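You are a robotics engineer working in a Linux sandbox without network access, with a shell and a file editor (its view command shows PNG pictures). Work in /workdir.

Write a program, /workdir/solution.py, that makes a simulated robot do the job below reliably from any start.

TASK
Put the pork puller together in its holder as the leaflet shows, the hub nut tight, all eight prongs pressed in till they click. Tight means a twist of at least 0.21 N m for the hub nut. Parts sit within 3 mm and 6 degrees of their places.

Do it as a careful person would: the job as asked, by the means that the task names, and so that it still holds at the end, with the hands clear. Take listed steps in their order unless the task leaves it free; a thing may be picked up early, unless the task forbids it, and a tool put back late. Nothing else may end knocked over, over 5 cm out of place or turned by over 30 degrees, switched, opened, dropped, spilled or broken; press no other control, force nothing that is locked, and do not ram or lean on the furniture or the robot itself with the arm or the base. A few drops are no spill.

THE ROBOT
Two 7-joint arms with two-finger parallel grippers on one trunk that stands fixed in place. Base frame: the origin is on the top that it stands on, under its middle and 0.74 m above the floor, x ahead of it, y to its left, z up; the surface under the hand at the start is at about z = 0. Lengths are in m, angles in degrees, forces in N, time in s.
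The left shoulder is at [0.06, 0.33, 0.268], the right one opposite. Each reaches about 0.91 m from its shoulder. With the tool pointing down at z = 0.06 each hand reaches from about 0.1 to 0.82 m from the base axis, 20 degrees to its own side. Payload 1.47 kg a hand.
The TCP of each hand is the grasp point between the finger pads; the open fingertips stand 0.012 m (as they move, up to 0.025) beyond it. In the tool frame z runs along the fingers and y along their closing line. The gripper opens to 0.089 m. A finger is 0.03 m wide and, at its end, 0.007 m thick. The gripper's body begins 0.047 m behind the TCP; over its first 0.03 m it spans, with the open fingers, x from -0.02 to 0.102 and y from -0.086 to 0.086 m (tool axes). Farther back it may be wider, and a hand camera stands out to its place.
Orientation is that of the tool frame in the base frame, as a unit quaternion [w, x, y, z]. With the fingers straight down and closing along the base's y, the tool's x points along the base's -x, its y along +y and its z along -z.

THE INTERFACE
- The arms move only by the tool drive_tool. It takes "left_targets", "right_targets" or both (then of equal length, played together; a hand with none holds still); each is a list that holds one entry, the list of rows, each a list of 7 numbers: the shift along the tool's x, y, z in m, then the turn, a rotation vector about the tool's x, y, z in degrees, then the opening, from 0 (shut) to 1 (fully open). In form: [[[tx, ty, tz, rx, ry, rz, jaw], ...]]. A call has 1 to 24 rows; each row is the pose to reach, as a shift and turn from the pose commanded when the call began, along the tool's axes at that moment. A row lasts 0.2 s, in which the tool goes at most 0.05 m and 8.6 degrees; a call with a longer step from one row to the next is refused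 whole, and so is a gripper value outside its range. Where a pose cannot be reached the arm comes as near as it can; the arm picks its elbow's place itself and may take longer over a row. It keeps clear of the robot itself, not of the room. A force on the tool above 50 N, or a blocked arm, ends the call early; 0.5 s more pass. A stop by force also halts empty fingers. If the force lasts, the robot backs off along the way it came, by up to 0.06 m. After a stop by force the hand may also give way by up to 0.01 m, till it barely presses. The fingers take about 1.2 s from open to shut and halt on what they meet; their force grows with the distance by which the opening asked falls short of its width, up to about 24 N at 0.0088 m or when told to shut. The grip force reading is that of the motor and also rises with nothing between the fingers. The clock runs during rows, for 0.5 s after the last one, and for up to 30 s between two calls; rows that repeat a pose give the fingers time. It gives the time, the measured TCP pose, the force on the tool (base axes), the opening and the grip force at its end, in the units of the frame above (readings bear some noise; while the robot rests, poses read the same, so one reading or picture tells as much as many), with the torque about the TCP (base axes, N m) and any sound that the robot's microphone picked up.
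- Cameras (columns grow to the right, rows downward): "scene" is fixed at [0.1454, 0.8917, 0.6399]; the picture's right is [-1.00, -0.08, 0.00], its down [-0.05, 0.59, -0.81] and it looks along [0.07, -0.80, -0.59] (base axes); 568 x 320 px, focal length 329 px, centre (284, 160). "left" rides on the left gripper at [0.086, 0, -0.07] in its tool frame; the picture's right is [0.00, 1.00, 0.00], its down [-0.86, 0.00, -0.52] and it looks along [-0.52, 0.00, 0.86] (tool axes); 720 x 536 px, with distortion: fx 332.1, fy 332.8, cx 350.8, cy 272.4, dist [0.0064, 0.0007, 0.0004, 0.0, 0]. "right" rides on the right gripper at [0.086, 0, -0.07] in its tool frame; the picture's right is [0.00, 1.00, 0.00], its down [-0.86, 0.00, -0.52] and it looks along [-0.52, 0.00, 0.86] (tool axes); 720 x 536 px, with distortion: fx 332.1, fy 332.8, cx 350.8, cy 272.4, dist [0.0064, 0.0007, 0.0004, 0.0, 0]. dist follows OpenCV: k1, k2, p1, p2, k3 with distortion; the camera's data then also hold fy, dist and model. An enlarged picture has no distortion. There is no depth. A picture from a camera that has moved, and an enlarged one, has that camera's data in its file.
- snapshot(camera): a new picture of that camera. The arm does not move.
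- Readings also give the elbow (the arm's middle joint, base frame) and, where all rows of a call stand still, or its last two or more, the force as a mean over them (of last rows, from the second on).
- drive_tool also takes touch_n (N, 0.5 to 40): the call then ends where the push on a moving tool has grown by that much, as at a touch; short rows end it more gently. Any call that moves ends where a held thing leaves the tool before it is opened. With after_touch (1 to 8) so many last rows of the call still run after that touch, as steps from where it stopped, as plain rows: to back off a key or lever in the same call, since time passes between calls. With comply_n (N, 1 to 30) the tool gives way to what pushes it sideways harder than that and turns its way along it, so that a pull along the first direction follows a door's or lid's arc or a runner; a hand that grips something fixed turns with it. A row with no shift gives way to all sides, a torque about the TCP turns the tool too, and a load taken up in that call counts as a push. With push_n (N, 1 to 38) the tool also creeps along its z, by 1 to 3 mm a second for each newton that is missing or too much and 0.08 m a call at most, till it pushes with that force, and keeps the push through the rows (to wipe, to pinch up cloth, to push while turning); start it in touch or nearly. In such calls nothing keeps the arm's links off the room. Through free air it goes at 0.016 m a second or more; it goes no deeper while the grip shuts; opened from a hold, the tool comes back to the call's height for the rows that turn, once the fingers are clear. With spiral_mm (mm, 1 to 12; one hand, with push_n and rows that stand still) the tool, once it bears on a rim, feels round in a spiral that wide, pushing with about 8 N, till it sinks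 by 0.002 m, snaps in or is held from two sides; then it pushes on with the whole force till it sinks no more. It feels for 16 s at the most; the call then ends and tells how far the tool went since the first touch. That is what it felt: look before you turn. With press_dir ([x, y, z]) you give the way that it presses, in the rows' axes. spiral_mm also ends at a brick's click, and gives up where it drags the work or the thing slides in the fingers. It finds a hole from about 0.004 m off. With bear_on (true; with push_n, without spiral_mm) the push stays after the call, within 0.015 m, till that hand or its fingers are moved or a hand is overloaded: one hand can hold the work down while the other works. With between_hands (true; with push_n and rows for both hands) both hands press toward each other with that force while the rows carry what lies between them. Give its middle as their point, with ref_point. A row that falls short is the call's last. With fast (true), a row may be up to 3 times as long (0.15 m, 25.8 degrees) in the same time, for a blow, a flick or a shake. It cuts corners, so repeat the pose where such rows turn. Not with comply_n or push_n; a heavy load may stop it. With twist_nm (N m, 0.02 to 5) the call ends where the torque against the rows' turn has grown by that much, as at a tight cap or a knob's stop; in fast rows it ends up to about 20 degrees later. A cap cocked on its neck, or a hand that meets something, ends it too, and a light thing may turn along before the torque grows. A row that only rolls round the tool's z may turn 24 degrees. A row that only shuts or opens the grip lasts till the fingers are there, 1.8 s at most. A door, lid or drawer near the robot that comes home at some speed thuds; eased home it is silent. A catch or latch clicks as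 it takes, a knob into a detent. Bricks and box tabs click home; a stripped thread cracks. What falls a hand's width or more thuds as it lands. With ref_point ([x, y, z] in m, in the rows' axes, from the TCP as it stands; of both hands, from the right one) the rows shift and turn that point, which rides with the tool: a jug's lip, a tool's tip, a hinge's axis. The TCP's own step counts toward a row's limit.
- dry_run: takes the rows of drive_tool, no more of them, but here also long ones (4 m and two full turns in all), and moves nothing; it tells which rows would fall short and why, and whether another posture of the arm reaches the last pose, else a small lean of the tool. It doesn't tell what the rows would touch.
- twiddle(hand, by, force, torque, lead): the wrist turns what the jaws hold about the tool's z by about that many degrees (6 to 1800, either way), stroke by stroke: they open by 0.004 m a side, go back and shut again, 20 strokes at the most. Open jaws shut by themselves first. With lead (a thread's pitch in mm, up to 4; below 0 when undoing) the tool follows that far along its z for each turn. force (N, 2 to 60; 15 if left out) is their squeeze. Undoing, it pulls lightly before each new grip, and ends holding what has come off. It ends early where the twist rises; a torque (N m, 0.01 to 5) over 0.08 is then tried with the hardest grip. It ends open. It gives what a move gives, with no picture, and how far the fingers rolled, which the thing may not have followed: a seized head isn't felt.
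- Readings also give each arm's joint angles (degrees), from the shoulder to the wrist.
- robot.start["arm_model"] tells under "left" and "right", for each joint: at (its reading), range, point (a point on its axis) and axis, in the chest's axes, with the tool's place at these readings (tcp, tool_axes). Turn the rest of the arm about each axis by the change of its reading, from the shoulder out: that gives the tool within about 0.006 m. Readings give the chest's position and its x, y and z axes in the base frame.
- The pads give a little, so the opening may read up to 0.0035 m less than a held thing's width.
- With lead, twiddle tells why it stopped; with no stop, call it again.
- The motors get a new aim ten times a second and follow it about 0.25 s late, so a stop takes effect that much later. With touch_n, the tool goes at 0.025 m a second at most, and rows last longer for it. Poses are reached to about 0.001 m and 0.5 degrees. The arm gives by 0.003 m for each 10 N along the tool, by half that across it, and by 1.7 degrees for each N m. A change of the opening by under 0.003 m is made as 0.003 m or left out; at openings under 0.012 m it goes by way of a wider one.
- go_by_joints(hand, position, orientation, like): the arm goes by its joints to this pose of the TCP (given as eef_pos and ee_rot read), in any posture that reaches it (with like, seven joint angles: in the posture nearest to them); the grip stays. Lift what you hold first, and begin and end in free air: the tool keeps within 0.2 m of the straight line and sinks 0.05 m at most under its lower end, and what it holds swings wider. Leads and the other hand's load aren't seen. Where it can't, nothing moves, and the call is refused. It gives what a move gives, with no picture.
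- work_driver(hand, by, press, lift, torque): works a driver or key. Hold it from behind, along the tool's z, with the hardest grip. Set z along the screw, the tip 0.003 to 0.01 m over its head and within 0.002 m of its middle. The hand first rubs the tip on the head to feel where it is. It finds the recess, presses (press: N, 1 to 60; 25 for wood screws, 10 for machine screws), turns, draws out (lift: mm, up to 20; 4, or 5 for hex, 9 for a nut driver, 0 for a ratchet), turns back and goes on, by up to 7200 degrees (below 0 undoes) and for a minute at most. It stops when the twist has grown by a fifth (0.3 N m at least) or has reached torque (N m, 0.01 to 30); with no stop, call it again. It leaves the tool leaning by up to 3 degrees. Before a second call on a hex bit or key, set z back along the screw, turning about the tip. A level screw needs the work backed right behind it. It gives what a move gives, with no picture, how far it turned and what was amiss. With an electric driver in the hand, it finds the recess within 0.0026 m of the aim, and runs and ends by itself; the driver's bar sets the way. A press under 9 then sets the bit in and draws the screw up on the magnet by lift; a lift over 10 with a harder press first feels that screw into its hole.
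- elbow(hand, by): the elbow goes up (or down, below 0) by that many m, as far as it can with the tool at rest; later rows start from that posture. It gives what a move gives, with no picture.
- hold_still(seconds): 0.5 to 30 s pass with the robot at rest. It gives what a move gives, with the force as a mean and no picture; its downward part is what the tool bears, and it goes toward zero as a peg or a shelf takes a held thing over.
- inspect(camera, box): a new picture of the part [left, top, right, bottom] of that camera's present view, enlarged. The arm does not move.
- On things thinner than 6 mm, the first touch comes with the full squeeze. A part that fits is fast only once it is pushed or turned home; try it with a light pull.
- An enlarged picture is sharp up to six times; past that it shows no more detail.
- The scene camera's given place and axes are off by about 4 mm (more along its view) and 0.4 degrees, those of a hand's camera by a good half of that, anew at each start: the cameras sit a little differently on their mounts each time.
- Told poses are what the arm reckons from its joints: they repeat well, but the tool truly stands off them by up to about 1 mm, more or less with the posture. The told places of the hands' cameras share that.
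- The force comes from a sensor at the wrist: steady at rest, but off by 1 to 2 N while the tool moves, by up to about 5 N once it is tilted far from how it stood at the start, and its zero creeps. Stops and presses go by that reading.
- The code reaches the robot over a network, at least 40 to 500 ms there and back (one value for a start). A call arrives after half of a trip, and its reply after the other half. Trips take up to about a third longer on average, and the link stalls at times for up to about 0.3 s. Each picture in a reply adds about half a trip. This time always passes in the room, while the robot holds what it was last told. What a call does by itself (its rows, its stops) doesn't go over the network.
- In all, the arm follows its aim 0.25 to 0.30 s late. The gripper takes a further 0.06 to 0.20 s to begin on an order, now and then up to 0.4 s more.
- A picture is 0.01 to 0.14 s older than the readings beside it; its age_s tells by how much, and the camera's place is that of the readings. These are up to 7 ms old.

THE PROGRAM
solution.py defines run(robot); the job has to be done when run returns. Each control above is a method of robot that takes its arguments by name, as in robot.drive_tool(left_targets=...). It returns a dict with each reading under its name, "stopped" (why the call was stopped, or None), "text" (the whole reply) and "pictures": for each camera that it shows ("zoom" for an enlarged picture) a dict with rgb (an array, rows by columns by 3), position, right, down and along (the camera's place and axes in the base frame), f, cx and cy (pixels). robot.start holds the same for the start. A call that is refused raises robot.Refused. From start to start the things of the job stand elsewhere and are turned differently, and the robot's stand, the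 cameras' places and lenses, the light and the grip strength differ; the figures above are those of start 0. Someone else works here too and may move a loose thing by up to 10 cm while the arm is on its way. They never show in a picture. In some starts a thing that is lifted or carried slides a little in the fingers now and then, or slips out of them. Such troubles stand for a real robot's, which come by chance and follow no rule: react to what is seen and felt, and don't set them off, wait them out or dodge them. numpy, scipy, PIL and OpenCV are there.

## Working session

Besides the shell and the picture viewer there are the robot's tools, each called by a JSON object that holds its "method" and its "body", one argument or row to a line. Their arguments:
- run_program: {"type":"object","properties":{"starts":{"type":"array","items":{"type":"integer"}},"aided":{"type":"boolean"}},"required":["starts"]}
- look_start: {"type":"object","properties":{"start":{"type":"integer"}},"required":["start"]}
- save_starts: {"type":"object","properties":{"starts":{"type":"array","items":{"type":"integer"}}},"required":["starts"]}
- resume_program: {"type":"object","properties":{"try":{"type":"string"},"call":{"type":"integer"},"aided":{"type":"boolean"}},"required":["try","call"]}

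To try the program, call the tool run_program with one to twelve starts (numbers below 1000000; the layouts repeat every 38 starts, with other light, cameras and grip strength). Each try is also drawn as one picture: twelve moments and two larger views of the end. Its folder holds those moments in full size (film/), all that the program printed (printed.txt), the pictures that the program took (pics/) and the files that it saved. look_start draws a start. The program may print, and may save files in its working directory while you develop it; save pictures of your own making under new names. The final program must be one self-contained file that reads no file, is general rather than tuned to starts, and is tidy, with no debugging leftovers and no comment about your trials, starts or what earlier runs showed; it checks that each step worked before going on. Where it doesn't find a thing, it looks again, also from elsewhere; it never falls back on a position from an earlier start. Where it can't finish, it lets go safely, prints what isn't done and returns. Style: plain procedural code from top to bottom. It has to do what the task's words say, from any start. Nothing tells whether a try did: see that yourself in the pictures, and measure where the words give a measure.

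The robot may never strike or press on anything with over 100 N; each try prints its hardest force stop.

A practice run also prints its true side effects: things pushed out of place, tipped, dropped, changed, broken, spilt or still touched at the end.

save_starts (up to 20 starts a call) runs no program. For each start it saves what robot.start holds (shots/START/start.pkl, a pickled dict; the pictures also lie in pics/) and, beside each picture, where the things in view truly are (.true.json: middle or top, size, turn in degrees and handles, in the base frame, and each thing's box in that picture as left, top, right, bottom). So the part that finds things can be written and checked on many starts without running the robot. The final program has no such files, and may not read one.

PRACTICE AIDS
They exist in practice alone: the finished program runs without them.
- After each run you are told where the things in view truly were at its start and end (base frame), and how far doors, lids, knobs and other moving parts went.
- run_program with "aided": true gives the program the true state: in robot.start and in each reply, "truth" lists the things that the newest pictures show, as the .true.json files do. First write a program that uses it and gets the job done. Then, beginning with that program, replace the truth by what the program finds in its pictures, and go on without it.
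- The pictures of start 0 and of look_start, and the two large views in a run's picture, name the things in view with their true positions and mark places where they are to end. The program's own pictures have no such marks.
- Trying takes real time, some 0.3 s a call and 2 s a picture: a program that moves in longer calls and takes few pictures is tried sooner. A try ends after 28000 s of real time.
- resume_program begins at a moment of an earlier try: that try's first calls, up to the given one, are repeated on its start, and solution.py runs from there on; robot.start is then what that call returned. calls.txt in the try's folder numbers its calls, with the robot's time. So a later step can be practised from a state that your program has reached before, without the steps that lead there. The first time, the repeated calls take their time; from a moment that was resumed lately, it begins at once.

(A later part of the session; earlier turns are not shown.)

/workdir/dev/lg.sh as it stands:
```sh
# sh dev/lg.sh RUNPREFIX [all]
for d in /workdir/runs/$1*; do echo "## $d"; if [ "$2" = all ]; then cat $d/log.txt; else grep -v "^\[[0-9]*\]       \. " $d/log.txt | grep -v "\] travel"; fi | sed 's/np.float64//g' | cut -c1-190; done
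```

{"method": "run_program", "body": {
  "starts": [105,112,83,88,80,81,104,77,79,103,108,109],
  "aided": true
}}

```text
start 105: the program ran to its end; ended at 170 s after 161 calls; force stops 0; side effects: none; picture: runs/030_start105/film.png
truly, at the start (base frame, m): drive shaft middle [0.405, -0.044, 0.092], turned -103.0 degrees; splash guard middle [0.465, 0.459, 0.011], turned 18.0 degrees; spacer sleeve middle [0.155, 0.271, 0.018], turned 90.0 degrees; prong disc middle [0.148, 0.575, 0.012], turned 165.0 degrees; hub nut middle [0.438, 0.249, 0.009], turned -86.0 degrees; long prong middle [0.42, -0.114, 0.054], turned -103.0 degrees; long prong middle [0.409, -0.16, 0.054], turned -103.0 degrees; long prong middle [0.398, -0.207, 0.054], turned -103.0 degrees; long prong middle [0.388, -0.254, 0.054], turned -103.0 degrees; short prong middle [0.361, -0.1, 0.043], turned -103.0 degrees; short prong middle [0.351, -0.147, 0.043], turned -103.0 degrees; short prong middle [0.34, -0.194, 0.043], turned -103.0 degrees; short prong middle [0.329, -0.241, 0.043], turned -103.0 degrees; drying rack middle [0.382, -0.144, 0.022], turned -103.0 degrees; leaflet middle [0.616, 0.086, 0.133], turned -95.0 degrees
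truly, at the end (base frame, m): drive shaft middle [0.27, 0.15, 0.094], turned -90.0 degrees; splash guard middle [0.271, 0.15, 0.085], turned -42.0 degrees; spacer sleeve middle [0.155, 0.271, 0.018], turned 90.0 degrees; prong disc middle [0.148, 0.575, 0.012], turned 165.0 degrees; hub nut middle [0.438, 0.249, 0.009], turned -86.0 degrees; long prong middle [0.42, -0.114, 0.054], turned -103.0 degrees; long prong middle [0.409, -0.16, 0.054], turned -103.0 degrees; long prong middle [0.398, -0.207, 0.054], turned -103.0 degrees; long prong middle [0.388, -0.254, 0.054], turned -103.0 degrees; short prong middle [0.361, -0.1, 0.043], turned -103.0 degrees; short prong middle [0.351, -0.147, 0.043], turned -103.0 degrees; short prong middle [0.34, -0.194, 0.043], turned -103.0 degrees; short prong middle [0.329, -0.241, 0.043], turned -103.0 degrees
Setback: no way to reach the sleeve
Setback: no way to reach the sleeve
Setback: no way to reach the sleeve
Setback: no way to reach the sleeve
Setback: no way to reach the sleeve
Setback: no way to reach the sleeve
Setback: no way to reach the sleeve
Not done: sleeve, disc, nut, short prong 1, short prong 2, short prong 3, short prong 4, long prong 1, long prong 2, long prong 3, long prong 4

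start 112: the program ran to its end; ended at 861 s after 428 calls; force stops 0; side effects: none; picture: runs/030_start112/film.png
truly, at the start (base frame, m): drive shaft middle [0.171, -0.427, 0.092], turned -78.0 degrees; splash guard middle [0.16, -0.065, 0.011], turned 174.0 degrees; spacer sleeve middle [0.354, -0.063, 0.018], turned 138.0 degrees; prong disc middle [0.357, 0.177, 0.012], turned -118.0 degrees; hub nut middle [0.442, -0.044, 0.009], turned 96.0 degrees; long prong middle [0.214, -0.484, 0.054], turned -78.0 degrees; long prong middle [0.224, -0.531, 0.054], turned -78.0 degrees; long prong middle [0.234, -0.578, 0.054], turned -78.0 degrees; long prong middle [0.245, -0.625, 0.054], turned -78.0 degrees; short prong middle [0.155, -0.497, 0.043], turned -78.0 degrees; short prong middle [0.165, -0.544, 0.043], turned -78.0 degrees; short prong middle [0.176, -0.591, 0.043], turned -78.0 degrees; short prong middle [0.186, -0.638, 0.043], turned -78.0 degrees; leaflet middle [0.585, -0.254, 0.133], turned -89.0 degrees; drying rack middle [0.193, -0.527, 0.022], turned -78.0 degrees
truly, at the end (base frame, m): drive shaft middle [0.27, -0.25, 0.094], turned 0.0 degrees; splash guard middle [0.27, -0.25, 0.085], turned 116.0 degrees; spacer sleeve middle [0.27, -0.25, 0.114], turned 108.0 degrees; prong disc middle [0.27, -0.25, 0.144], turned -89.0 degrees; hub nut middle [0.27, -0.25, 0.165], turned -73.0 degrees; long prong middle [0.27, -0.194, 0.177], turned 15.0 degrees; long prong middle [0.214, -0.251, 0.177], turned 31.0 degrees; long prong middle [0.271, -0.306, 0.177], turned 31.0 degrees; long prong middle [0.326, -0.25, 0.177], turned 30.0 degrees; short prong middle [0.242, -0.223, 0.166], turned -15.0 degrees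; short prong middle [0.243, -0.278, 0.166], turned 90.0 degrees; short prong middle [0.298, -0.278, 0.166], turned 0.0 degrees; short prong middle [0.298, -0.223, 0.166], turned 105.0 degrees; peg board middle [0.325, 0.775, 0.015], turned -90.0 degrees; drying rack middle [0.19, -0.525, 0.022], turned -78.0 degrees; gear motor middle [0.445, 0.909, 0.063], turned -90.0 degrees
The pork puller is together: nut tight, eight prongs clicked in.

start 83: the program ran to its end; ended at 808 s after 439 calls; force stops 0; side effects: none; picture: runs/030_start83/film.png
truly, at the start (base frame, m): drive shaft middle [0.296, -0.12, 0.092], turned -80.0 degrees; splash guard middle [0.058, 0.163, 0.011], turned -25.0 degrees; spacer sleeve middle [0.318, 0.263, 0.018], turned -55.0 degrees; prong disc middle [0.28, 0.432, 0.012], turned 13.0 degrees; hub nut middle [0.343, 0.142, 0.009], turned 80.0 degrees; long prong middle [0.337, -0.178, 0.054], turned -80.0 degrees; long prong middle [0.345, -0.225, 0.054], turned -80.0 degrees; long prong middle [0.354, -0.273, 0.054], turned -80.0 degrees; long prong middle [0.363, -0.32, 0.054], turned -80.0 degrees; short prong middle [0.278, -0.189, 0.043], turned -80.0 degrees; short prong middle [0.286, -0.236, 0.043], turned -80.0 degrees; short prong middle [0.295, -0.283, 0.043], turned -80.0 degrees; short prong middle [0.304, -0.331, 0.043], turned -80.0 degrees; drying rack middle [0.314, -0.22, 0.022], turned -80.0 degrees; leaflet middle [0.575, 0.04, 0.133], turned -91.0 degrees
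truly, at the end (base frame, m): drive shaft middle [0.22, 0.0, 0.094], turned -90.0 degrees; splash guard middle [0.22, 0.0, 0.085], turned -36.0 degrees; spacer sleeve middle [0.221, 0.0, 0.114], turned -99.0 degrees; prong disc middle [0.22, 0.0, 0.144], turned -89.0 degrees; hub nut middle [0.22, 0.0, 0.165], turned 33.0 degrees; long prong middle [0.221, -0.056, 0.177], turned -121.0 degrees; long prong middle [0.276, 0.001, 0.177], turned -122.0 degrees; long prong middle [0.219, 0.056, 0.177], turned -122.0 degrees; long prong middle [0.164, -0.001, 0.177], turned -33.0 degrees; short prong middle [0.248, -0.027, 0.166], turned 179.0 degrees; short prong middle [0.248, 0.028, 0.166], turned -89.0 degrees; short prong middle [0.192, 0.027, 0.166], turned 0.0 degrees; short prong middle [0.193, -0.028, 0.166], turned 1.0 degrees
Setback: the disc slipped out of the fingers
The pork puller is together: nut tight, eight prongs clicked in.

start 88: the program ran to its end; ended at 939 s after 431 calls; force stops 0; side effects: none; picture: runs/030_start88/film.png
truly, at the start (base frame, m): drive shaft middle [0.287, -0.329, 0.092], turned -115.0 degrees; splash guard middle [0.258, 0.039, 0.011], turned -102.0 degrees; spacer sleeve middle [0.074, 0.07, 0.018], turned 177.0 degrees; prong disc middle [0.227, 0.271, 0.012], turned -87.0 degrees; hub nut middle [0.387, 0.109, 0.009], turned -52.0 degrees; long prong middle [0.286, -0.4, 0.054], turned -115.0 degrees; long prong middle [0.265, -0.444, 0.054], turned -115.0 degrees; long prong middle [0.245, -0.487, 0.054], turned -115.0 degrees; long prong middle [0.224, -0.53, 0.054], turned -115.0 degrees; short prong middle [0.232, -0.374, 0.043], turned -115.0 degrees; short prong middle [0.211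, -0.418, 0.043], turned -115.0 degrees; short prong middle [0.191, -0.461, 0.043], turned -115.0 degrees; short prong middle [0.17, -0.504, 0.043], turned -115.0 degrees; leaflet middle [0.57, -0.032, 0.133], turned -105.0 degrees; drying rack middle [0.243, -0.421, 0.022], turned -115.0 degrees
truly, at the end (base frame, m): drive shaft middle [0.27, -0.15, 0.094], turned -90.0 degrees; splash guard middle [0.27, -0.15, 0.085], turned -115.0 degrees; prong disc middle [0.27, -0.15, 0.144], turned -90.0 degrees; hub nut middle [0.27, -0.15, 0.165], turned -81.0 degrees; long prong middle [0.326, -0.15, 0.177], turned -120.0 degrees; long prong middle [0.27, -0.094, 0.177], turned -120.0 degrees; long prong middle [0.214, -0.149, 0.177], turned 32.0 degrees; long prong middle [0.27, -0.206, 0.177], turned -15.0 degrees; short prong middle [0.297, -0.122, 0.166], turned 88.0 degrees; short prong middle [0.242, -0.122, 0.166], turned 14.0 degrees; short prong middle [0.242, -0.177, 0.166], turned 120.0 degrees; short prong middle [0.297, -0.177, 0.166], turned -150.0 degrees; drying rack middle [0.241, -0.421, 0.022], turned -116.0 degrees; peg board middle [0.325, 0.875, 0.015], turned -90.0 degrees
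The pork puller is together: nut tight, eight prongs clicked in.

start 80: the program ran to its end; ended at 735 s after 397 calls; force stops 0; side effects: none; picture: runs/030_start80/film.png
truly, at the start (base frame, m): drive shaft middle [0.2, -0.414, 0.092], turned -100.0 degrees; splash guard middle [0.181, -0.071, 0.011], turned 22.0 degrees; spacer sleeve middle [0.252, 0.149, 0.018], turned -76.0 degrees; prong disc middle [0.393, 0.155, 0.012], turned -33.0 degrees; hub nut middle [0.426, -0.162, 0.009], turned -122.0 degrees; long prong middle [0.218, -0.483, 0.054], turned -100.0 degrees; long prong middle [0.21, -0.53, 0.054], turned -100.0 degrees; long prong middle [0.202, -0.577, 0.054], turned -100.0 degrees; long prong middle [0.194, -0.625, 0.054], turned -100.0 degrees; short prong middle [0.159, -0.473, 0.043], turned -100.0 degrees; short prong middle [0.151, -0.52, 0.043], turned -100.0 degrees; short prong middle [0.143, -0.567, 0.043], turned -100.0 degrees; short prong middle [0.134, -0.614, 0.043], turned -100.0 degrees; drying rack middle [0.182, -0.515, 0.022], turned -100.0 degrees; leaflet middle [0.606, -0.237, 0.133], turned -97.0 degrees
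truly, at the end (base frame, m): drive shaft middle [0.27, -0.25, 0.094], turned -90.0 degrees; splash guard middle [0.27, -0.25, 0.085], turned -22.0 degrees; spacer sleeve middle [0.27, -0.249, 0.114], turned -137.0 degrees; prong disc middle [0.269, -0.25, 0.144], turned 0.0 degrees; hub nut middle [0.27, -0.25, 0.165], turned -153.0 degrees; long prong middle [0.27, -0.194, 0.177], turned -136.0 degrees; long prong middle [0.213, -0.249, 0.177], turned 31.0 degrees; long prong middle [0.269, -0.306, 0.177], turned 30.0 degrees; long prong middle [0.325, -0.25, 0.177], turned 14.0 degrees; short prong middle [0.242, -0.222, 0.166], turned -122.0 degrees; short prong middle [0.242, -0.277, 0.166], turned -106.0 degrees; short prong middle [0.297, -0.277, 0.166], turned -90.0 degrees; short prong middle [0.297, -0.222, 0.166], turned 105.0 degrees; peg board middle [0.325, 0.775, 0.015], turned -90.0 degrees; drying rack middle [0.182, -0.511, 0.022], turned -100.0 degrees
The pork puller is together: nut tight, eight prongs clicked in.

start 81: the program ran to its end; ended at 237 s after 149 calls; force stops 0; side effects: none; picture: runs/030_start81/film.png
truly, at the start (base frame, m): drive shaft middle [0.208, -0.393, 0.092], turned -96.0 degrees; splash guard middle [0.166, -0.044, 0.011], turned -77.0 degrees; spacer sleeve middle [0.378, -0.294, 0.018], turned 169.0 degrees; prong disc middle [0.594, 0.042, 0.012], turned 98.0 degrees; hub nut middle [0.334, -0.006, 0.009], turned 40.0 degrees; long prong middle [0.231, -0.461, 0.054], turned -96.0 degrees; long prong middle [0.225, -0.509, 0.054], turned -96.0 degrees; long prong middle [0.22, -0.557, 0.054], turned -96.0 degrees; long prong middle [0.214, -0.604, 0.054], turned -96.0 degrees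; short prong middle [0.171, -0.454, 0.043], turned -96.0 degrees; short prong middle [0.166, -0.502, 0.043], turned -96.0 degrees; short prong middle [0.16, -0.55, 0.043], turned -96.0 degrees; short prong middle [0.155, -0.597, 0.043], turned -96.0 degrees; leaflet middle [0.512, -0.347, 0.133], turned -90.0 degrees; drying rack middle [0.197, -0.495, 0.022], turned -96.0 degrees
truly, at the end (base frame, m): drive shaft middle [0.27, -0.25, 0.094], turned -90.0 degrees; splash guard middle [0.27, -0.251, 0.085], turned -139.0 degrees; spacer sleeve middle [0.357, -0.232, 0.018], turned 176.0 degrees; prong disc middle [0.594, 0.042, 0.012], turned 98.0 degrees; hub nut middle [0.334, -0.006, 0.009], turned 40.0 degrees; long prong middle [0.231, -0.461, 0.054], turned -96.0 degrees; long prong middle [0.225, -0.509, 0.054], turned -96.0 degrees; long prong middle [0.22, -0.557, 0.054], turned -96.0 degrees; long prong middle [0.214, -0.604, 0.054], turned -96.0 degrees; short prong middle [0.171, -0.454, 0.043], turned -96.0 degrees; short prong middle [0.166, -0.502, 0.043], turned -96.0 degrees; short prong middle [0.16, -0.55, 0.043], turned -96.0 degrees; short prong middle [0.155, -0.597, 0.043], turned -96.0 degrees; peg board middle [0.325, 0.775, 0.015], turned -90.0 degrees; drying rack middle [0.197, -0.495, 0.022], turned -96.0 degrees; leaflet middle [0.512, -0.347, 0.133], turned -90.0 degrees
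Setback: the sleeve is not where it was
Setback: no way to reach the sleeve
Setback: no way to reach the sleeve
Setback: no way to reach the sleeve
Setback: no way to reach the sleeve
Setback: no way to reach the sleeve
Setback: no way to reach the sleeve
Not done: sleeve, disc, nut, short prong 1, short prong 2, short prong 3, short prong 4, long prong 1, long prong 2, long prong 3, long prong 4

start 104: the program ran to its end; ended at 771 s after 432 calls; force stops 0; side effects: none; picture: runs/030_start104/film.png
truly, at the start (base frame, m): drive shaft middle [0.353, -0.35, 0.092], turned -92.0 degrees; splash guard middle [0.226, -0.005, 0.011], turned 119.0 degrees; spacer sleeve middle [0.411, 0.068, 0.018], turned 130.0 degrees; prong disc middle [0.265, 0.228, 0.012], turned 109.0 degrees; hub nut middle [0.333, -0.266, 0.009], turned 177.0 degrees; long prong middle [0.38, -0.416, 0.054], turned -92.0 degrees; long prong middle [0.378, -0.464, 0.054], turned -92.0 degrees; long prong middle [0.376, -0.512, 0.054], turned -92.0 degrees; long prong middle [0.375, -0.56, 0.054], turned -92.0 degrees; short prong middle [0.32, -0.413, 0.043], turned -92.0 degrees; short prong middle [0.318, -0.461, 0.043], turned -92.0 degrees; short prong middle [0.316, -0.509, 0.043], turned -92.0 degrees; short prong middle [0.315, -0.557, 0.043], turned -92.0 degrees; leaflet middle [0.535, -0.205, 0.133], turned -86.0 degrees; drying rack middle [0.349, -0.452, 0.022], turned -92.0 degrees
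truly, at the end (base frame, m): drive shaft middle [0.22, -0.2, 0.094], turned -90.0 degrees; splash guard middle [0.22, -0.2, 0.085], turned 105.0 degrees; spacer sleeve middle [0.22, -0.2, 0.114], turned 100.0 degrees; prong disc middle [0.22, -0.2, 0.144], turned 89.0 degrees; hub nut middle [0.22, -0.2, 0.165], turned -128.0 degrees; long prong middle [0.276, -0.201, 0.177], turned 30.0 degrees; long prong middle [0.221, -0.144, 0.177], turned 30.0 degrees; long prong middle [0.164, -0.199, 0.177], turned 30.0 degrees; long prong middle [0.219, -0.256, 0.177], turned -15.0 degrees; short prong middle [0.248, -0.173, 0.166], turned -93.0 degrees; short prong middle [0.193, -0.172, 0.166], turned 179.0 degrees; short prong middle [0.192, -0.227, 0.166], turned -46.0 degrees; short prong middle [0.247, -0.228, 0.166], turned -92.0 degrees; drying rack middle [0.344, -0.451, 0.022], turned -92.0 degrees; peg board middle [0.275, 0.825, 0.015], turned -90.0 degrees
The pork puller is together: nut tight, eight prongs clicked in.

start 77: the program ran to its end; ended at 974 s after 512 calls; force stops 0; side effects: none; picture: runs/030_start77/film.png
truly, at the start (base frame, m): drive shaft middle [0.14, -0.003, 0.092], turned -78.0 degrees; splash guard middle [0.294, 0.345, 0.011], turned 153.0 degrees; spacer sleeve middle [0.417, 0.599, 0.018], turned 15.0 degrees; prong disc middle [0.214, 0.612, 0.012], turned -180.0 degrees; hub nut middle [0.441, 0.419, 0.009], turned 54.0 degrees; long prong middle [0.183, -0.061, 0.054], turned -78.0 degrees; long prong middle [0.202, -0.155, 0.054], turned -78.0 degrees; leaflet middle [0.592, 0.164, 0.133], turned -89.0 degrees; drying rack middle [0.161, -0.103, 0.022], turned -78.0 degrees
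truly, at the end (base frame, m): drive shaft middle [0.27, 0.15, 0.094], turned -90.0 degrees; splash guard middle [0.271, 0.15, 0.085], turned 111.0 degrees; prong disc middle [0.271, 0.15, 0.144], turned 90.0 degrees; hub nut middle [0.27, 0.15, 0.165], turned -25.0 degrees; long prong middle [0.182, -0.06, 0.054], turned -79.0 degrees; long prong middle [0.192, -0.107, 0.054], turned -79.0 degrees; long prong middle [0.201, -0.154, 0.054], turned -79.0 degrees; long prong middle [0.211, -0.201, 0.054], turned -79.0 degrees; short prong middle [0.298, 0.122, 0.166], turned -2.0 degrees; short prong middle [0.298, 0.177, 0.166], turned 150.0 degrees; short prong middle [0.243, 0.177, 0.166], turned 136.0 degrees; short prong middle [0.152, -0.213, 0.043], turned -79.0 degrees
Setback: the short prong 4 is not where it was
Setback: not found: short prong 4
Setback: not found: short prong 4
Setback: not found: short prong 4
Setback: not found: short prong 4
Setback: not found: short prong 4
Setback: not found: short prong 4
Not done: short prong 4, long prong 1, long prong 2, long prong 3, long prong 4

start 79: the program ran to its end; ended at 810 s after 450 calls; force stops 0; side effects: none; picture: runs/030_start79/film.png
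truly, at the start (base frame, m): drive shaft middle [0.392, 0.004, 0.092], turned -113.0 degrees; splash guard middle [0.276, 0.343, 0.011], turned -90.0 degrees; spacer sleeve middle [0.392, 0.36, 0.018], turned -156.0 degrees; prong disc middle [0.146, 0.59, 0.012], turned -132.0 degrees; hub nut middle [0.406, 0.128, 0.009], turned -59.0 degrees; long prong middle [0.395, -0.067, 0.054], turned -113.0 degrees; long prong middle [0.377, -0.112, 0.054], turned -113.0 degrees; long prong middle [0.358, -0.156, 0.054], turned -113.0 degrees; long prong middle [0.34, -0.2, 0.054], turned -113.0 degrees; short prong middle [0.34, -0.044, 0.043], turned -113.0 degrees; short prong middle [0.321, -0.089, 0.043], turned -113.0 degrees; short prong middle [0.303, -0.133, 0.043], turned -113.0 degrees; short prong middle [0.284, -0.177, 0.043], turned -113.0 degrees; drying rack middle [0.353, -0.09, 0.022], turned -113.0 degrees; leaflet middle [0.612, 0.233, 0.133], turned -88.0 degrees
truly, at the end (base frame, m): drive shaft middle [0.27, 0.15, 0.094], turned -90.0 degrees; splash guard middle [0.27, 0.15, 0.085], turned -135.0 degrees; spacer sleeve middle [0.27, 0.15, 0.114], turned 157.0 degrees; prong disc middle [0.27, 0.15, 0.144], turned 90.0 degrees; hub nut middle [0.27, 0.15, 0.165], turned -108.0 degrees; long prong middle [0.271, 0.094, 0.177], turned -121.0 degrees; long prong middle [0.326, 0.15, 0.177], turned -121.0 degrees; long prong middle [0.27, 0.206, 0.177], turned -60.0 degrees; long prong middle [0.214, 0.149, 0.177], turned -89.0 degrees; short prong middle [0.298, 0.123, 0.166], turned -92.0 degrees; short prong middle [0.298, 0.178, 0.166], turned -180.0 degrees; short prong middle [0.243, 0.177, 0.166], turned -104.0 degrees; short prong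 middle [0.243, 0.122, 0.166], turned -29.0 degrees
The pork puller is together: nut tight, eight prongs clicked in.

start 103: the program ran to its end; ended at 722 s after 433 calls; force stops 0; side effects: none; picture: runs/030_start103/film.png
truly, at the start (base frame, m): drive shaft middle [0.267, -0.06, 0.092], turned -115.0 degrees; splash guard middle [0.251, 0.303, 0.011], turned -175.0 degrees; spacer sleeve middle [0.373, 0.351, 0.018], turned 85.0 degrees; prong disc middle [0.217, 0.483, 0.012], turned 96.0 degrees; hub nut middle [0.412, 0.075, 0.009], turned 71.0 degrees; long prong middle [0.266, -0.131, 0.054], turned -115.0 degrees; long prong middle [0.246, -0.175, 0.054], turned -115.0 degrees; long prong middle [0.226, -0.218, 0.054], turned -115.0 degrees; long prong middle [0.205, -0.262, 0.054], turned -115.0 degrees; short prong middle [0.212, -0.106, 0.043], turned -115.0 degrees; short prong middle [0.192, -0.149, 0.043], turned -115.0 degrees; short prong middle [0.171, -0.193, 0.043], turned -115.0 degrees; short prong middle [0.151, -0.236, 0.043], turned -115.0 degrees; leaflet middle [0.572, 0.29, 0.133], turned -84.0 degrees; drying rack middle [0.223, -0.153, 0.022], turned -115.0 degrees
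truly, at the end (base frame, m): drive shaft middle [0.27, 0.15, 0.094], turned -90.0 degrees; splash guard middle [0.27, 0.15, 0.085], turned 159.0 degrees; spacer sleeve middle [0.271, 0.15, 0.114], turned 40.0 degrees; prong disc middle [0.271, 0.15, 0.144], turned 0.0 degrees; hub nut middle [0.27, 0.15, 0.165], turned 55.0 degrees; long prong middle [0.271, 0.094, 0.177], turned -135.0 degrees; long prong middle [0.327, 0.15, 0.177], turned -135.0 degrees; long prong middle [0.271, 0.206, 0.177], turned -135.0 degrees; long prong middle [0.215, 0.15, 0.177], turned -89.0 degrees; short prong middle [0.298, 0.122, 0.166], turned -92.0 degrees; short prong middle [0.298, 0.178, 0.166], turned 164.0 degrees; short prong middle [0.243, 0.177, 0.166], turned 121.0 degrees; short prong middle [0.243, 0.122, 0.166], turned 0.0 degrees
The pork puller is together: nut tight, eight prongs clicked in.

start 108: the program ran to its end; ended at 954 s after 473 calls; force stops 0; side effects: none; picture: runs/030_start108/film.png
truly, at the start (base frame, m): drive shaft middle [0.206, 0.023, 0.092], turned -111.0 degrees; splash guard middle [0.251, 0.35, 0.011], turned -87.0 degrees; spacer sleeve middle [0.443, 0.375, 0.018], turned 18.0 degrees; prong disc middle [0.249, 0.528, 0.012], turned -91.0 degrees; hub nut middle [0.44, 0.49, 0.009], turned 47.0 degrees; long prong middle [0.211, -0.049, 0.054], turned -111.0 degrees; long prong middle [0.193, -0.094, 0.054], turned -111.0 degrees; long prong middle [0.176, -0.138, 0.054], turned -111.0 degrees; short prong middle [0.155, -0.027, 0.043], turned -111.0 degrees; short prong middle [0.137, -0.072, 0.043], turned -111.0 degrees; short prong middle [0.12, -0.116, 0.043], turned -111.0 degrees; short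 prong middle [0.102, -0.161, 0.043], turned -111.0 degrees; leaflet middle [0.605, 0.136, 0.133], turned -82.0 degrees; drying rack middle [0.169, -0.073, 0.022], turned -111.0 degrees
truly, at the end (base frame, m): drive shaft middle [0.27, 0.15, 0.094], turned -90.0 degrees; splash guard middle [0.27, 0.15, 0.085], turned -132.0 degrees; spacer sleeve middle [0.27, 0.15, 0.114], turned 46.0 degrees; prong disc middle [0.27, 0.15, 0.144], turned 180.0 degrees; hub nut middle [0.27, 0.15, 0.165], turned -47.0 degrees; long prong middle [0.27, 0.094, 0.177], turned -135.0 degrees; long prong middle [0.326, 0.15, 0.177], turned -60.0 degrees; long prong middle [0.27, 0.206, 0.177], turned 149.0 degrees; long prong middle [0.214, 0.15, 0.177], turned -120.0 degrees; short prong middle [0.297, 0.123, 0.166], turned -92.0 degrees; short prong middle [0.298, 0.178, 0.166], turned -137.0 degrees; short prong middle [0.242, 0.178, 0.166], turned -135.0 degrees; short prong middle [0.242, 0.123, 0.166], turned 0.0 degrees
Setback: the sleeve slipped out of the fingers
Setback: the sleeve is not where it was
The pork puller is together: nut tight, eight prongs clicked in.

start 109: the program ran to its end; ended at 452 s after 267 calls; force stops 0; side effects: none; picture: runs/030_start109/film.png
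truly, at the start (base frame, m): drive shaft middle [0.216, -0.242, 0.092], turned -71.0 degrees; splash guard middle [0.227, 0.149, 0.011], turned 162.0 degrees; spacer sleeve middle [0.407, 0.097, 0.018], turned 152.0 degrees; long prong middle [0.265, -0.293, 0.054], turned -71.0 degrees; long prong middle [0.281, -0.339, 0.054], turned -71.0 degrees; long prong middle [0.296, -0.384, 0.054], turned -71.0 degrees; long prong middle [0.312, -0.43, 0.054], turned -71.0 degrees; short prong middle [0.209, -0.313, 0.043], turned -71.0 degrees; short prong middle [0.224, -0.358, 0.043], turned -71.0 degrees; short prong middle [0.24, -0.404, 0.043], turned -71.0 degrees; short prong middle [0.255, -0.449, 0.043], turned -71.0 degrees; leaflet middle [0.607, 0.035, 0.133], turned -95.0 degrees; drying rack middle [0.249, -0.339, 0.022], turned -71.0 degrees
truly, at the end (base frame, m): drive shaft middle [0.268, -0.067, 0.089], turned -90.0 degrees; splash guard middle [0.227, 0.149, 0.011], turned 162.0 degrees; spacer sleeve middle [0.407, 0.097, 0.018], turned 152.0 degrees; prong disc middle [0.394, 0.449, 0.012], turned -162.0 degrees; hub nut middle [0.234, 0.306, 0.009], turned 177.0 degrees; long prong middle [0.265, -0.293, 0.054], turned -71.0 degrees; long prong middle [0.281, -0.339, 0.054], turned -71.0 degrees; long prong middle [0.296, -0.384, 0.054], turned -71.0 degrees; long prong middle [0.312, -0.43, 0.054], turned -71.0 degrees; short prong middle [0.209, -0.313, 0.043], turned -71.0 degrees; short prong middle [0.224, -0.358, 0.043], turned -71.0 degrees; short prong middle [0.24, -0.404, 0.043], turned -71.0 degrees; short prong middle [0.255, -0.449, 0.043], turned -71.0 degrees
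Setback: the shaft slipped out of the fingers
Setback: the shaft is not where it was
Setback: not found: shaft
Setback: not found: shaft
Setback: not found: shaft
Setback: not found: shaft
Setback: not found: shaft
Not done: shaft, guard, sleeve, disc, nut, short prong 1, short prong 2, short prong 3, short prong 4, long prong 1, long prong 2, long prong 3, long prong 4
```

```bash
cd /workdir
sh dev/lg.sh 030_start109 all | awk '/=== shaft state01/,/SETBACK the shaft is not/' | cut -c1-175; sh dev/lg.sh 030_start83 all | grep -B7 -A3 "SETBACK" | cut -c1-175;  sh dev/lg.sh 030_start108 all | grep -B6 -A1 "SETBACK" | cut -c1-175
```

```text
[95] === shaft state01 call 68
[95] plans shaft ((4.214348504599391), 'right', 10, 120, 30)
[95] travel left to [0.36 0.63 0.37] top 0.370 slack 30.0
[108]       . l n24 (448.1 499.6 341.4 y47.9 t179.9) err [ 1.56 -0.49  1.31] [-0.02  0.14  0.13] F[-0.3  0.4 -0.5] o88.7 J[ -5 -11 -16 109  -3  81  27] 
[110]       . l n6 (357.5 626.8 371.0 y44.9 t179.6) err [ 0.54 -0.14  1.  ] [ 0.03 -0.36 -0.08] F[-0.1  0.1 -0.3] o88.7 J[-13 -12 -27 105  -5  85   5] 
[112] plan right 10 120 30 after 2
[114] travel right to [ 0.22 -0.24  0.21] top 0.360 slack 2.4
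[118]       . r n17 (217.0 -240.5 210.9 y48.9 t170.2) err [0.94 0.13 1.52] [ 0.33  0.11 -0.09] F[-0.4 -0.7 -0.2] o44.1 J[  4 -58  22 158  13  86 -35] 
[118]    fit#11 v17 rack+ (248.7 -337.9 0.0 y-71.1 t0.0) moved [1.11 1.63 0.  ] q0.73
[118]    fit#12 v17 shaft (215.6 -240.9 14.0 y-71.1 t0.1) moved [-0.02 -0.01 -0.05] q0.71
[120]       . r n1 (216.9 -238.5 209.5 y48.9 t170.1) err [-0.39  0.46  0.12] [ 0.23  0.06 -0.01] F[-0.1 -0.8 -0.2] o44.1 J[  4 -57  22 158  13  85 -35] 
[121]       . r n1 (217.2 -238.1 209.8 y48.9 t170.1) err [-0.09  0.86  0.42] [ 0.23  0.06 -0.01] F[-0.2 -0.5  0.1] o44.1 J[  4 -57  22 158  13  85 -34] 
[122]       . r n1 (217.5 -239.2 209.7 y48.7 t169.7) err [ 0.21 -0.24  0.32] [-0.45 -0.12 -0.06] F[ 0.  -0.5  0.1] o44.1 J[  4 -57  23 158  13  85 -34] 
[123]       . r n1 (217.6 -239.4 209.8 y48.8 t170.1) err [ 0.31 -0.44  0.42] [ 0.22  0.06 -0.11] F[-0.1 -0.1  0.1] o44.1 J[  4 -57  22 158  13  85 -35] 
[127]       . r n2 (217.0 -239.5 137.6 y48.8 t170.1) err [-0.29 -0.54  0.22] [ 0.22  0.06 -0.11] F[ 0.  -0.2  0.4] o44.1 J[  6 -54  27 168  18  72 -34] 
[127]    fit#13 v18 rack+ (248.7 -338.2 0.0 y-71.2 t0.0) moved [ 0.05 -0.27  0.  ] q0.70
[127]    fit#14 v18 shaft (215.7 -241.2 13.9 y-71.2 t0.1) moved [-0.   -0.02 -0.13] q0.62
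[129]    truth gripped shaft: mine-true [-0.41  0.92  0.  ] yaw -71.2/-71.0 tilt 0.0/0
[131]       . r n2 (216.7 -239.0 182.9 y48.9 t169.9) err [-0.45  0.23  0.41] [-0.14  0.04  0.06] F[ 0.4 -0.3 -1.5] o12.0 J[  5 -57  24 162  15  81 -34] 
[131]    fit#15 v19 shaft (214.9 -241.5 59.2 y-71.1 t0.4) moved [ 0.   -0.55 -0.23] q0.66
[131]    fit#16 v19 shaft (214.8 -241.6 59.3 y-71.1 t0.5) moved [-0.05 -0.6   5.87] q0.66
[131]    fit#17 v19 shaft (209.8 -247.0 45.1 y-71.0 t3.5) moved [-5.02 -6.05  5.65] q0.37
[131]    fit#18 v19 shaft (210.4 -246.1 32.5 y-71.0 t2.8) moved [-4.46 -5.1   7.11] q0.19
[131]    slide [ 0.44 -0.25 -0.23] [ 0.32  0.01 -0.  ] q0.66
[131] travel right to [ 0.27 -0.05  0.2 ] top 0.205 slack 2.4
[134]    ! stopped in row 9 (right hand): the held thing left the tool; the commanded pose is now the measured one
[134]       . r n9 (271.9 -47.9 204.4 y30.4 t170.0) err [ 0.22  1.05 -0.83] [-0.29 -0.12  0.42] F[-0.2 -0.4  0. ] o0.0 J[ -7 -23  52 132  21  73   3] STOP
[134] SETBACK the shaft slipped out of the fingers
[136]       . r n2 (272.1 -48.0 264.8 y30.3 t170.2) err [0.3 0.  0.5] [ 0.1   0.02 -0.15] F[ 0.2 -0.3 -0.1] o12.0 J[ -5 -25  47 125  20  83   2] 
[136] === shaft state02 call 88
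[136] plans shaft ((4.216347295740833), 'right', 10, 120, 30)
[136] plan right 10 120 30 after 2
[140] travel right to [ 0.22 -0.24  0.21] top 0.258 slack 2.4
[143]       . r n9 (217.5 -239.3 209.4 y48.9 t169.9) err [ 0.09 -0.09  0.02] [-0.03  0.07  0.04] F[ 0.1 -0.3 -0.2] o44.1 J[  5 -57  22 158  13  85 -34] 
[143]    fit#19 v20 rack+ (248.7 -338.2 0.0 y-71.1 t0.0) moved [-0.1   0.04  0.  ] q0.61
[143]    fit#20 v20 shaft (215.5 -241.1 14.0 y-71.1 t0.1) moved [-0.03  0.07 -0.01] q0.05
[143] SETBACK the shaft is not where it was
[217]    fit#54 v34 disc (281.0 433.1 29.7 y13.0 t0.1) moved [ 0.21 -0.66  6.02] q0.72
[217]    fit#55 v34 disc (278.0 431.7 17.7 y15.3 t4.0) moved [-2.79 -2.06  8.06] q0.12
[217]    fit#56 v34 disc (277.1 429.8 3.3 y15.5 t5.0) moved [-3.72 -3.96  7.62] q0.10
[217]    slide [0.42 0.5  0.02] [ 0.08 -0.08  0.13] q0.72
[217] travel left to [0.22 0.   0.24] top 0.238 slack 1.6
[220]    ! stopped in row 6 (left hand): the held thing left the tool; the commanded pose is now the measured one
[220]       . l n20 (296.4 412.9 188.8 y51.4 t179.6) err [ 75.1  412.52 -49.24] [ 0.4  -0.14 96.38] F[-0.1 -0.3 -0.3] o0.0 J[  2 -47 -19 159 -15  66  46] STOP
[220] SETBACK the disc slipped out of the fingers
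[222]       . l n2 (296.7 413.2 248.9 y51.6 t179.5) err [0.1 0.4 0.2] [ 0.15 -0.05  0.15] F[ 0.1  0.  -0.1] o12.2 J[  2 -48 -16 151 -13  76  45] 
[222] === disc state05 call 153
[222] plans disc ((5.893202988868074), 'left', 0, 45, 315)
[229]    fit#43 v37 sleeve (441.7 375.4 -5.9 y0.0 t0.1) moved [-0.18  0.4  -1.11] q0.17
[229]    slide [ 0.33 -0.41  0.48] [-0.03  0.   -0.  ] q0.76
[229] travel left to [0.27 0.15 0.24] top 0.240 slack 1.0
[232]    ! heard: thud
[232]    ! stopped in row 8 (left hand): the held thing left the tool; the commanded pose is now the measured one
[232]       . l n13 (384.3 245.7 189.7 y-11.8 t179.9) err [114.84  95.48 -50.28] [-0.11 -0.05 32.91] F[ 0.2  0.  -0.1] o0.0 J[ 31 -25 -15 146  -7  57   9] STOP
[232] SETBACK the sleeve slipped out of the fingers
[235]       . l n2 (384.1 246.1 249.5 y-11.9 t179.9) err [-0.2  0.5  0.1] [ 0.11 -0.01  0.  ] F[ 0.2  0.2 -0.5] o12.0 J[ 31 -28 -14 139  -7  68   9] 
[235] === sleeve state04 call 143
[235] plans sleeve ((3.2468621270968407), 'left', 0, 15, 315)
[235] plan left 0 15 315 after 2
[238] travel left to [0.44 0.38 0.07] top 0.224 slack 0.7
[241]       . l n7 (442.0 375.7 75.2 y14.9 t179.8) err [-0.21  0.62  0.85] [ 0.23  0.03 -0.07] F[ 0.6  0.3 -0.2] o52.0 J[ 20   0 -27 146   0  34   8] 
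[241]    fit#44 v38 sleeve (453.0 367.4 -0.4 y0.0 t0.0) moved [10.81 -7.69  0.01] q0.05
[241] SETBACK the sleeve is not where it was
[242]       . l n2 (441.0 375.8 134.4 y15.1 t179.8) err [-1.   0.1 -0.8] [-0.33 -0.16  0.13] F[-0.4  0.1 -0.2] o52.0 J[ 19  -9 -26 143  -5  45  12] 
```

```bash
cd /workdir; sh dev/lg.sh 030_start77 | grep -B6 "SETBACK the short" | cut -c1-175; sh dev/lg.sh 030_start105 | grep "find\|plan" | head -24| cut -c1-175; sh dev/lg.sh 030_start81 | awk '/=== sleeve/,/SETBACK no way/' | head -20 | cut -c1-175; grep -h "slide" runs/030*/log.txt | python3 -c "
import sys,re
for l in sys.stdin:
    v=[float(x) for x in re.findall(r'-?\d+\.?\d*',l)]
    if abs(v[1])>2 or abs(v[3])>2 or abs(v[5])>1.5 or v[7]<0.42: print(l.strip())"
```

```text
[602] plans short prong 4 ((37.09030847044139), 'right', 30, 195, 300)
[602] plan right -45 45 135 after 4
[609]    fit#115 v57 rack+ (160.0 -102.3 -0.0 y-78.4 t0.0) moved [-1.04 -0.95 -0.  ] q0.51
[609]    fit#116 v57 short prong 4 (152.3 -213.1 15.0 y-78.4 t0.1) moved [0.18 0.03 0.01] q0.70
[617]    fit#117 v58 rack+ (159.6 -102.6 -0.0 y-78.5 t0.0) moved [-0.44 -0.28  0.  ] q0.53
[617]    fit#118 v58 short prong 4 (151.7 -213.3 15.0 y-78.5 t0.2) moved [ 0.21  0.02 -0.  ] q0.23
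[617] SETBACK the short prong 4 is not where it was
[25] find leaflet (521.1 93.2 0.0 y-94.8 t33.0) q0.83 (514.7 4.1 0.0 y-94.8 t33.0) q0.65
[25] find holder (272.3 147.3 0.0 y-0.1 t0.0) q0.55 (271.5 147.3 0.0 y-180.0 t0.0) q0.47
[25] find rack (382.8 -147.7 0.0 y-102.6 t0.0) q0.53 (377.5 -157.5 0.0 y76.7 t0.0) q0.24
[25] find guard (461.7 462.8 0.0 y0.0 t0.0) q0.62
[25] find disc (148.9 577.2 0.0 y75.2 t0.0) q0.32 (148.9 577.3 0.0 y-14.7 t0.0) q0.32
[25] find sleeve (156.7 273.1 0.0 y0.0 t0.0) q0.69 (156.6 273.1 0.0 y0.0 t0.0) q0.68
[25] find nut (438.6 250.6 0.0 y0.0 t0.0) q0.73 (438.5 250.6 0.0 y0.0 t0.0) q0.72
[89] plans sleeve ((19.325657789033944), 'left', 30, 0, 315)
[89] plan left 30 0 315 after 2
[89] plans disc ((4.7406836650736635), 'left', 0, 315, 315)
[89] plan left 0 315 315 after 2
[89] plans nut ((7.432312906412485), 'left', 0, 315, 315)
[89] plan left 0 315 315 after 2
[89] plans shaft ((1.7116769056444125), 'left', 0, 45, 315)
[89] plan left 0 45 315 after 2
[123] plans guard ((3.7875965673748744), 'left', 0, 15, 315)
[123] plan left 0 15 315 after 2
[149] plans sleeve ((19.324355308438406), 'left', 30, 0, 315)
[152] plans sleeve ((19.324355308438406), 'left', 30, 0, 315)
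[154] plans sleeve ((19.324355308438406), 'left', 30, 0, 315)
[156] plans sleeve ((19.324355308438406), 'left', 30, 0, 315)
[158] plans sleeve ((19.324355308438406), 'left', 30, 0, 315)
[160] plans sleeve ((19.324355308438406), 'left', 30, 0, 315)
[162] plans sleeve ((19.324355308438406), 'left', 30, 0, 315)
[174] === sleeve state03 call 112
[174] plans sleeve ((22.09601780689718), 'right', -12, 150, 90)
[174] plan right -12 150 90 after 2
[185]    fit#38 v27 sleeve (378.0 -293.9 0.1 y0.0 t0.0) moved [ 2.21 -1.    0.12] q0.84
[191]    fit#39 v28 sleeve (378.8 -293.9 0.1 y0.0 t0.0) moved [0.84 0.05 0.02] q0.07
[191] SETBACK the sleeve is not where it was
[192] === sleeve state04 call 124
[222] find sleeve (356.9 -232.3 0.0 y0.0 t0.0) q0.66 (356.9 -232.2 0.0 y0.0 t0.0) q0.66
[222] plans sleeve 0
[222] SETBACK no way to reach the sleeve
[225] === sleeve state05 call 143
[225] plans sleeve 0
[225] SETBACK no way to reach the sleeve
[226] === sleeve state06 call 144
[226] plans sleeve 0
[226] SETBACK no way to reach the sleeve
[228] === sleeve state07 call 145
[228] plans sleeve 0
[228] SETBACK no way to reach the sleeve
[230] === sleeve state08 call 146
[193]    slide [ 2.14 -1.42 -0.36] [-0.15  0.04  0.1 ] q0.80
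[548]    slide [ 0.3  -0.99  0.04] [ 0.03  0.04 -0.  ] q0.19
[737]    slide [-0.84 -1.35 -0.32] [-0.07  0.07  0.  ] q0.40
[242]    slide [-0.96  2.47 -2.59] [0.41 0.15 0.66] q0.74
[284]    slide [ 0.02 -0.09 -4.56] [ 0.35 -0.23 -2.09] q0.72
```

View /workdir/runs/030_start109/film.png

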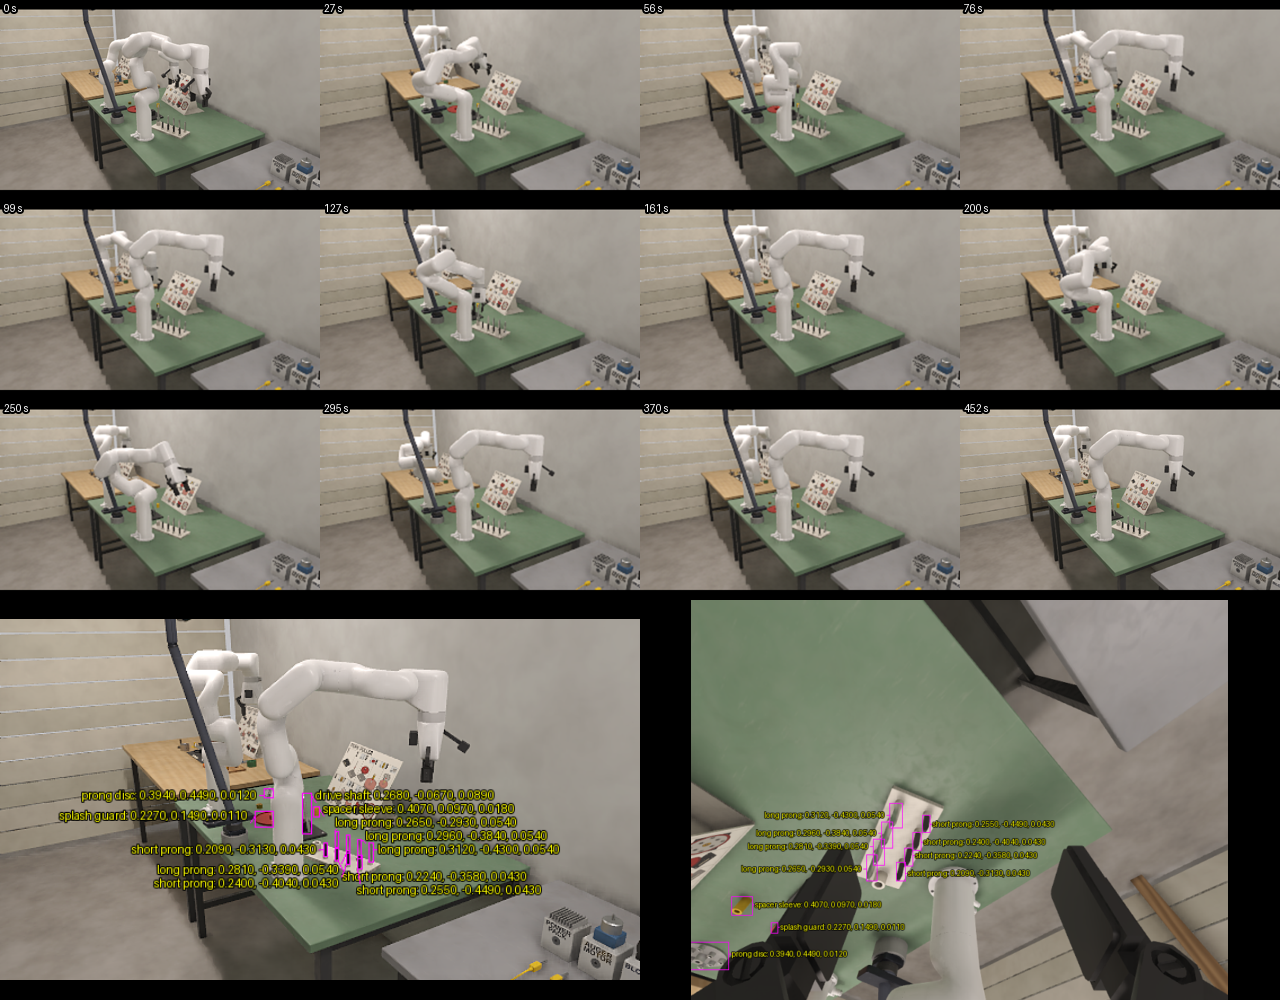

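```bash
cd /workdir; grep -B5 "slide .*q0.19" runs/030*/log.txt | cut -c1-170; python3 dev/showfit.py 030_start77:118 030_start77:118r 030_start81:38 030_start109:15; python3 -c "
import cv2; i=cv2.imread('/workdir/dev/m0.png'); cv2.imwrite('/workdir/dev/m0.png',cv2.resize(i,None,fx=0.8,fy=0.8,interpolation=cv2.INTER_AREA))"
```

```text
runs/030_start103/log.txt-[548]       . r n1 (148.7 -226.2 93.9 y-70.0 t135.0) err [ 0.15 -0.14 -0.44] [ 0.04 -0.05  0.  ] F[ 0.4 -1.1 -0.9] o12.4 J[ 60 -19  23 164 -13  
runs/030_start103/log.txt-[548]    fit#119 v59 short prong 4 (153.3 -235.5 44.3 y-114.9 t0.1) moved [0.82 0.58 0.04] q0.19
runs/030_start103/log.txt-[548]    fit#120 v59 short prong 4 (152.6 -234.6 38.5 y-114.9 t1.6) moved [0.14 1.44 0.2 ] q0.16
runs/030_start103/log.txt-[548]    fit#121 v59 short prong 4 (152.1 -232.3 24.7 y-114.9 t3.2) moved [-0.29  3.71  0.45] q0.23
runs/030_start103/log.txt-[548]    fit#122 v59 short prong 4 (152.5 -236.3 10.3 y-114.9 t0.2) moved [ 0.11 -0.24  0.01] q0.11
runs/030_start103/log.txt:[548]    slide [ 0.3  -0.99  0.04] [ 0.03  0.04 -0.  ] q0.19
```

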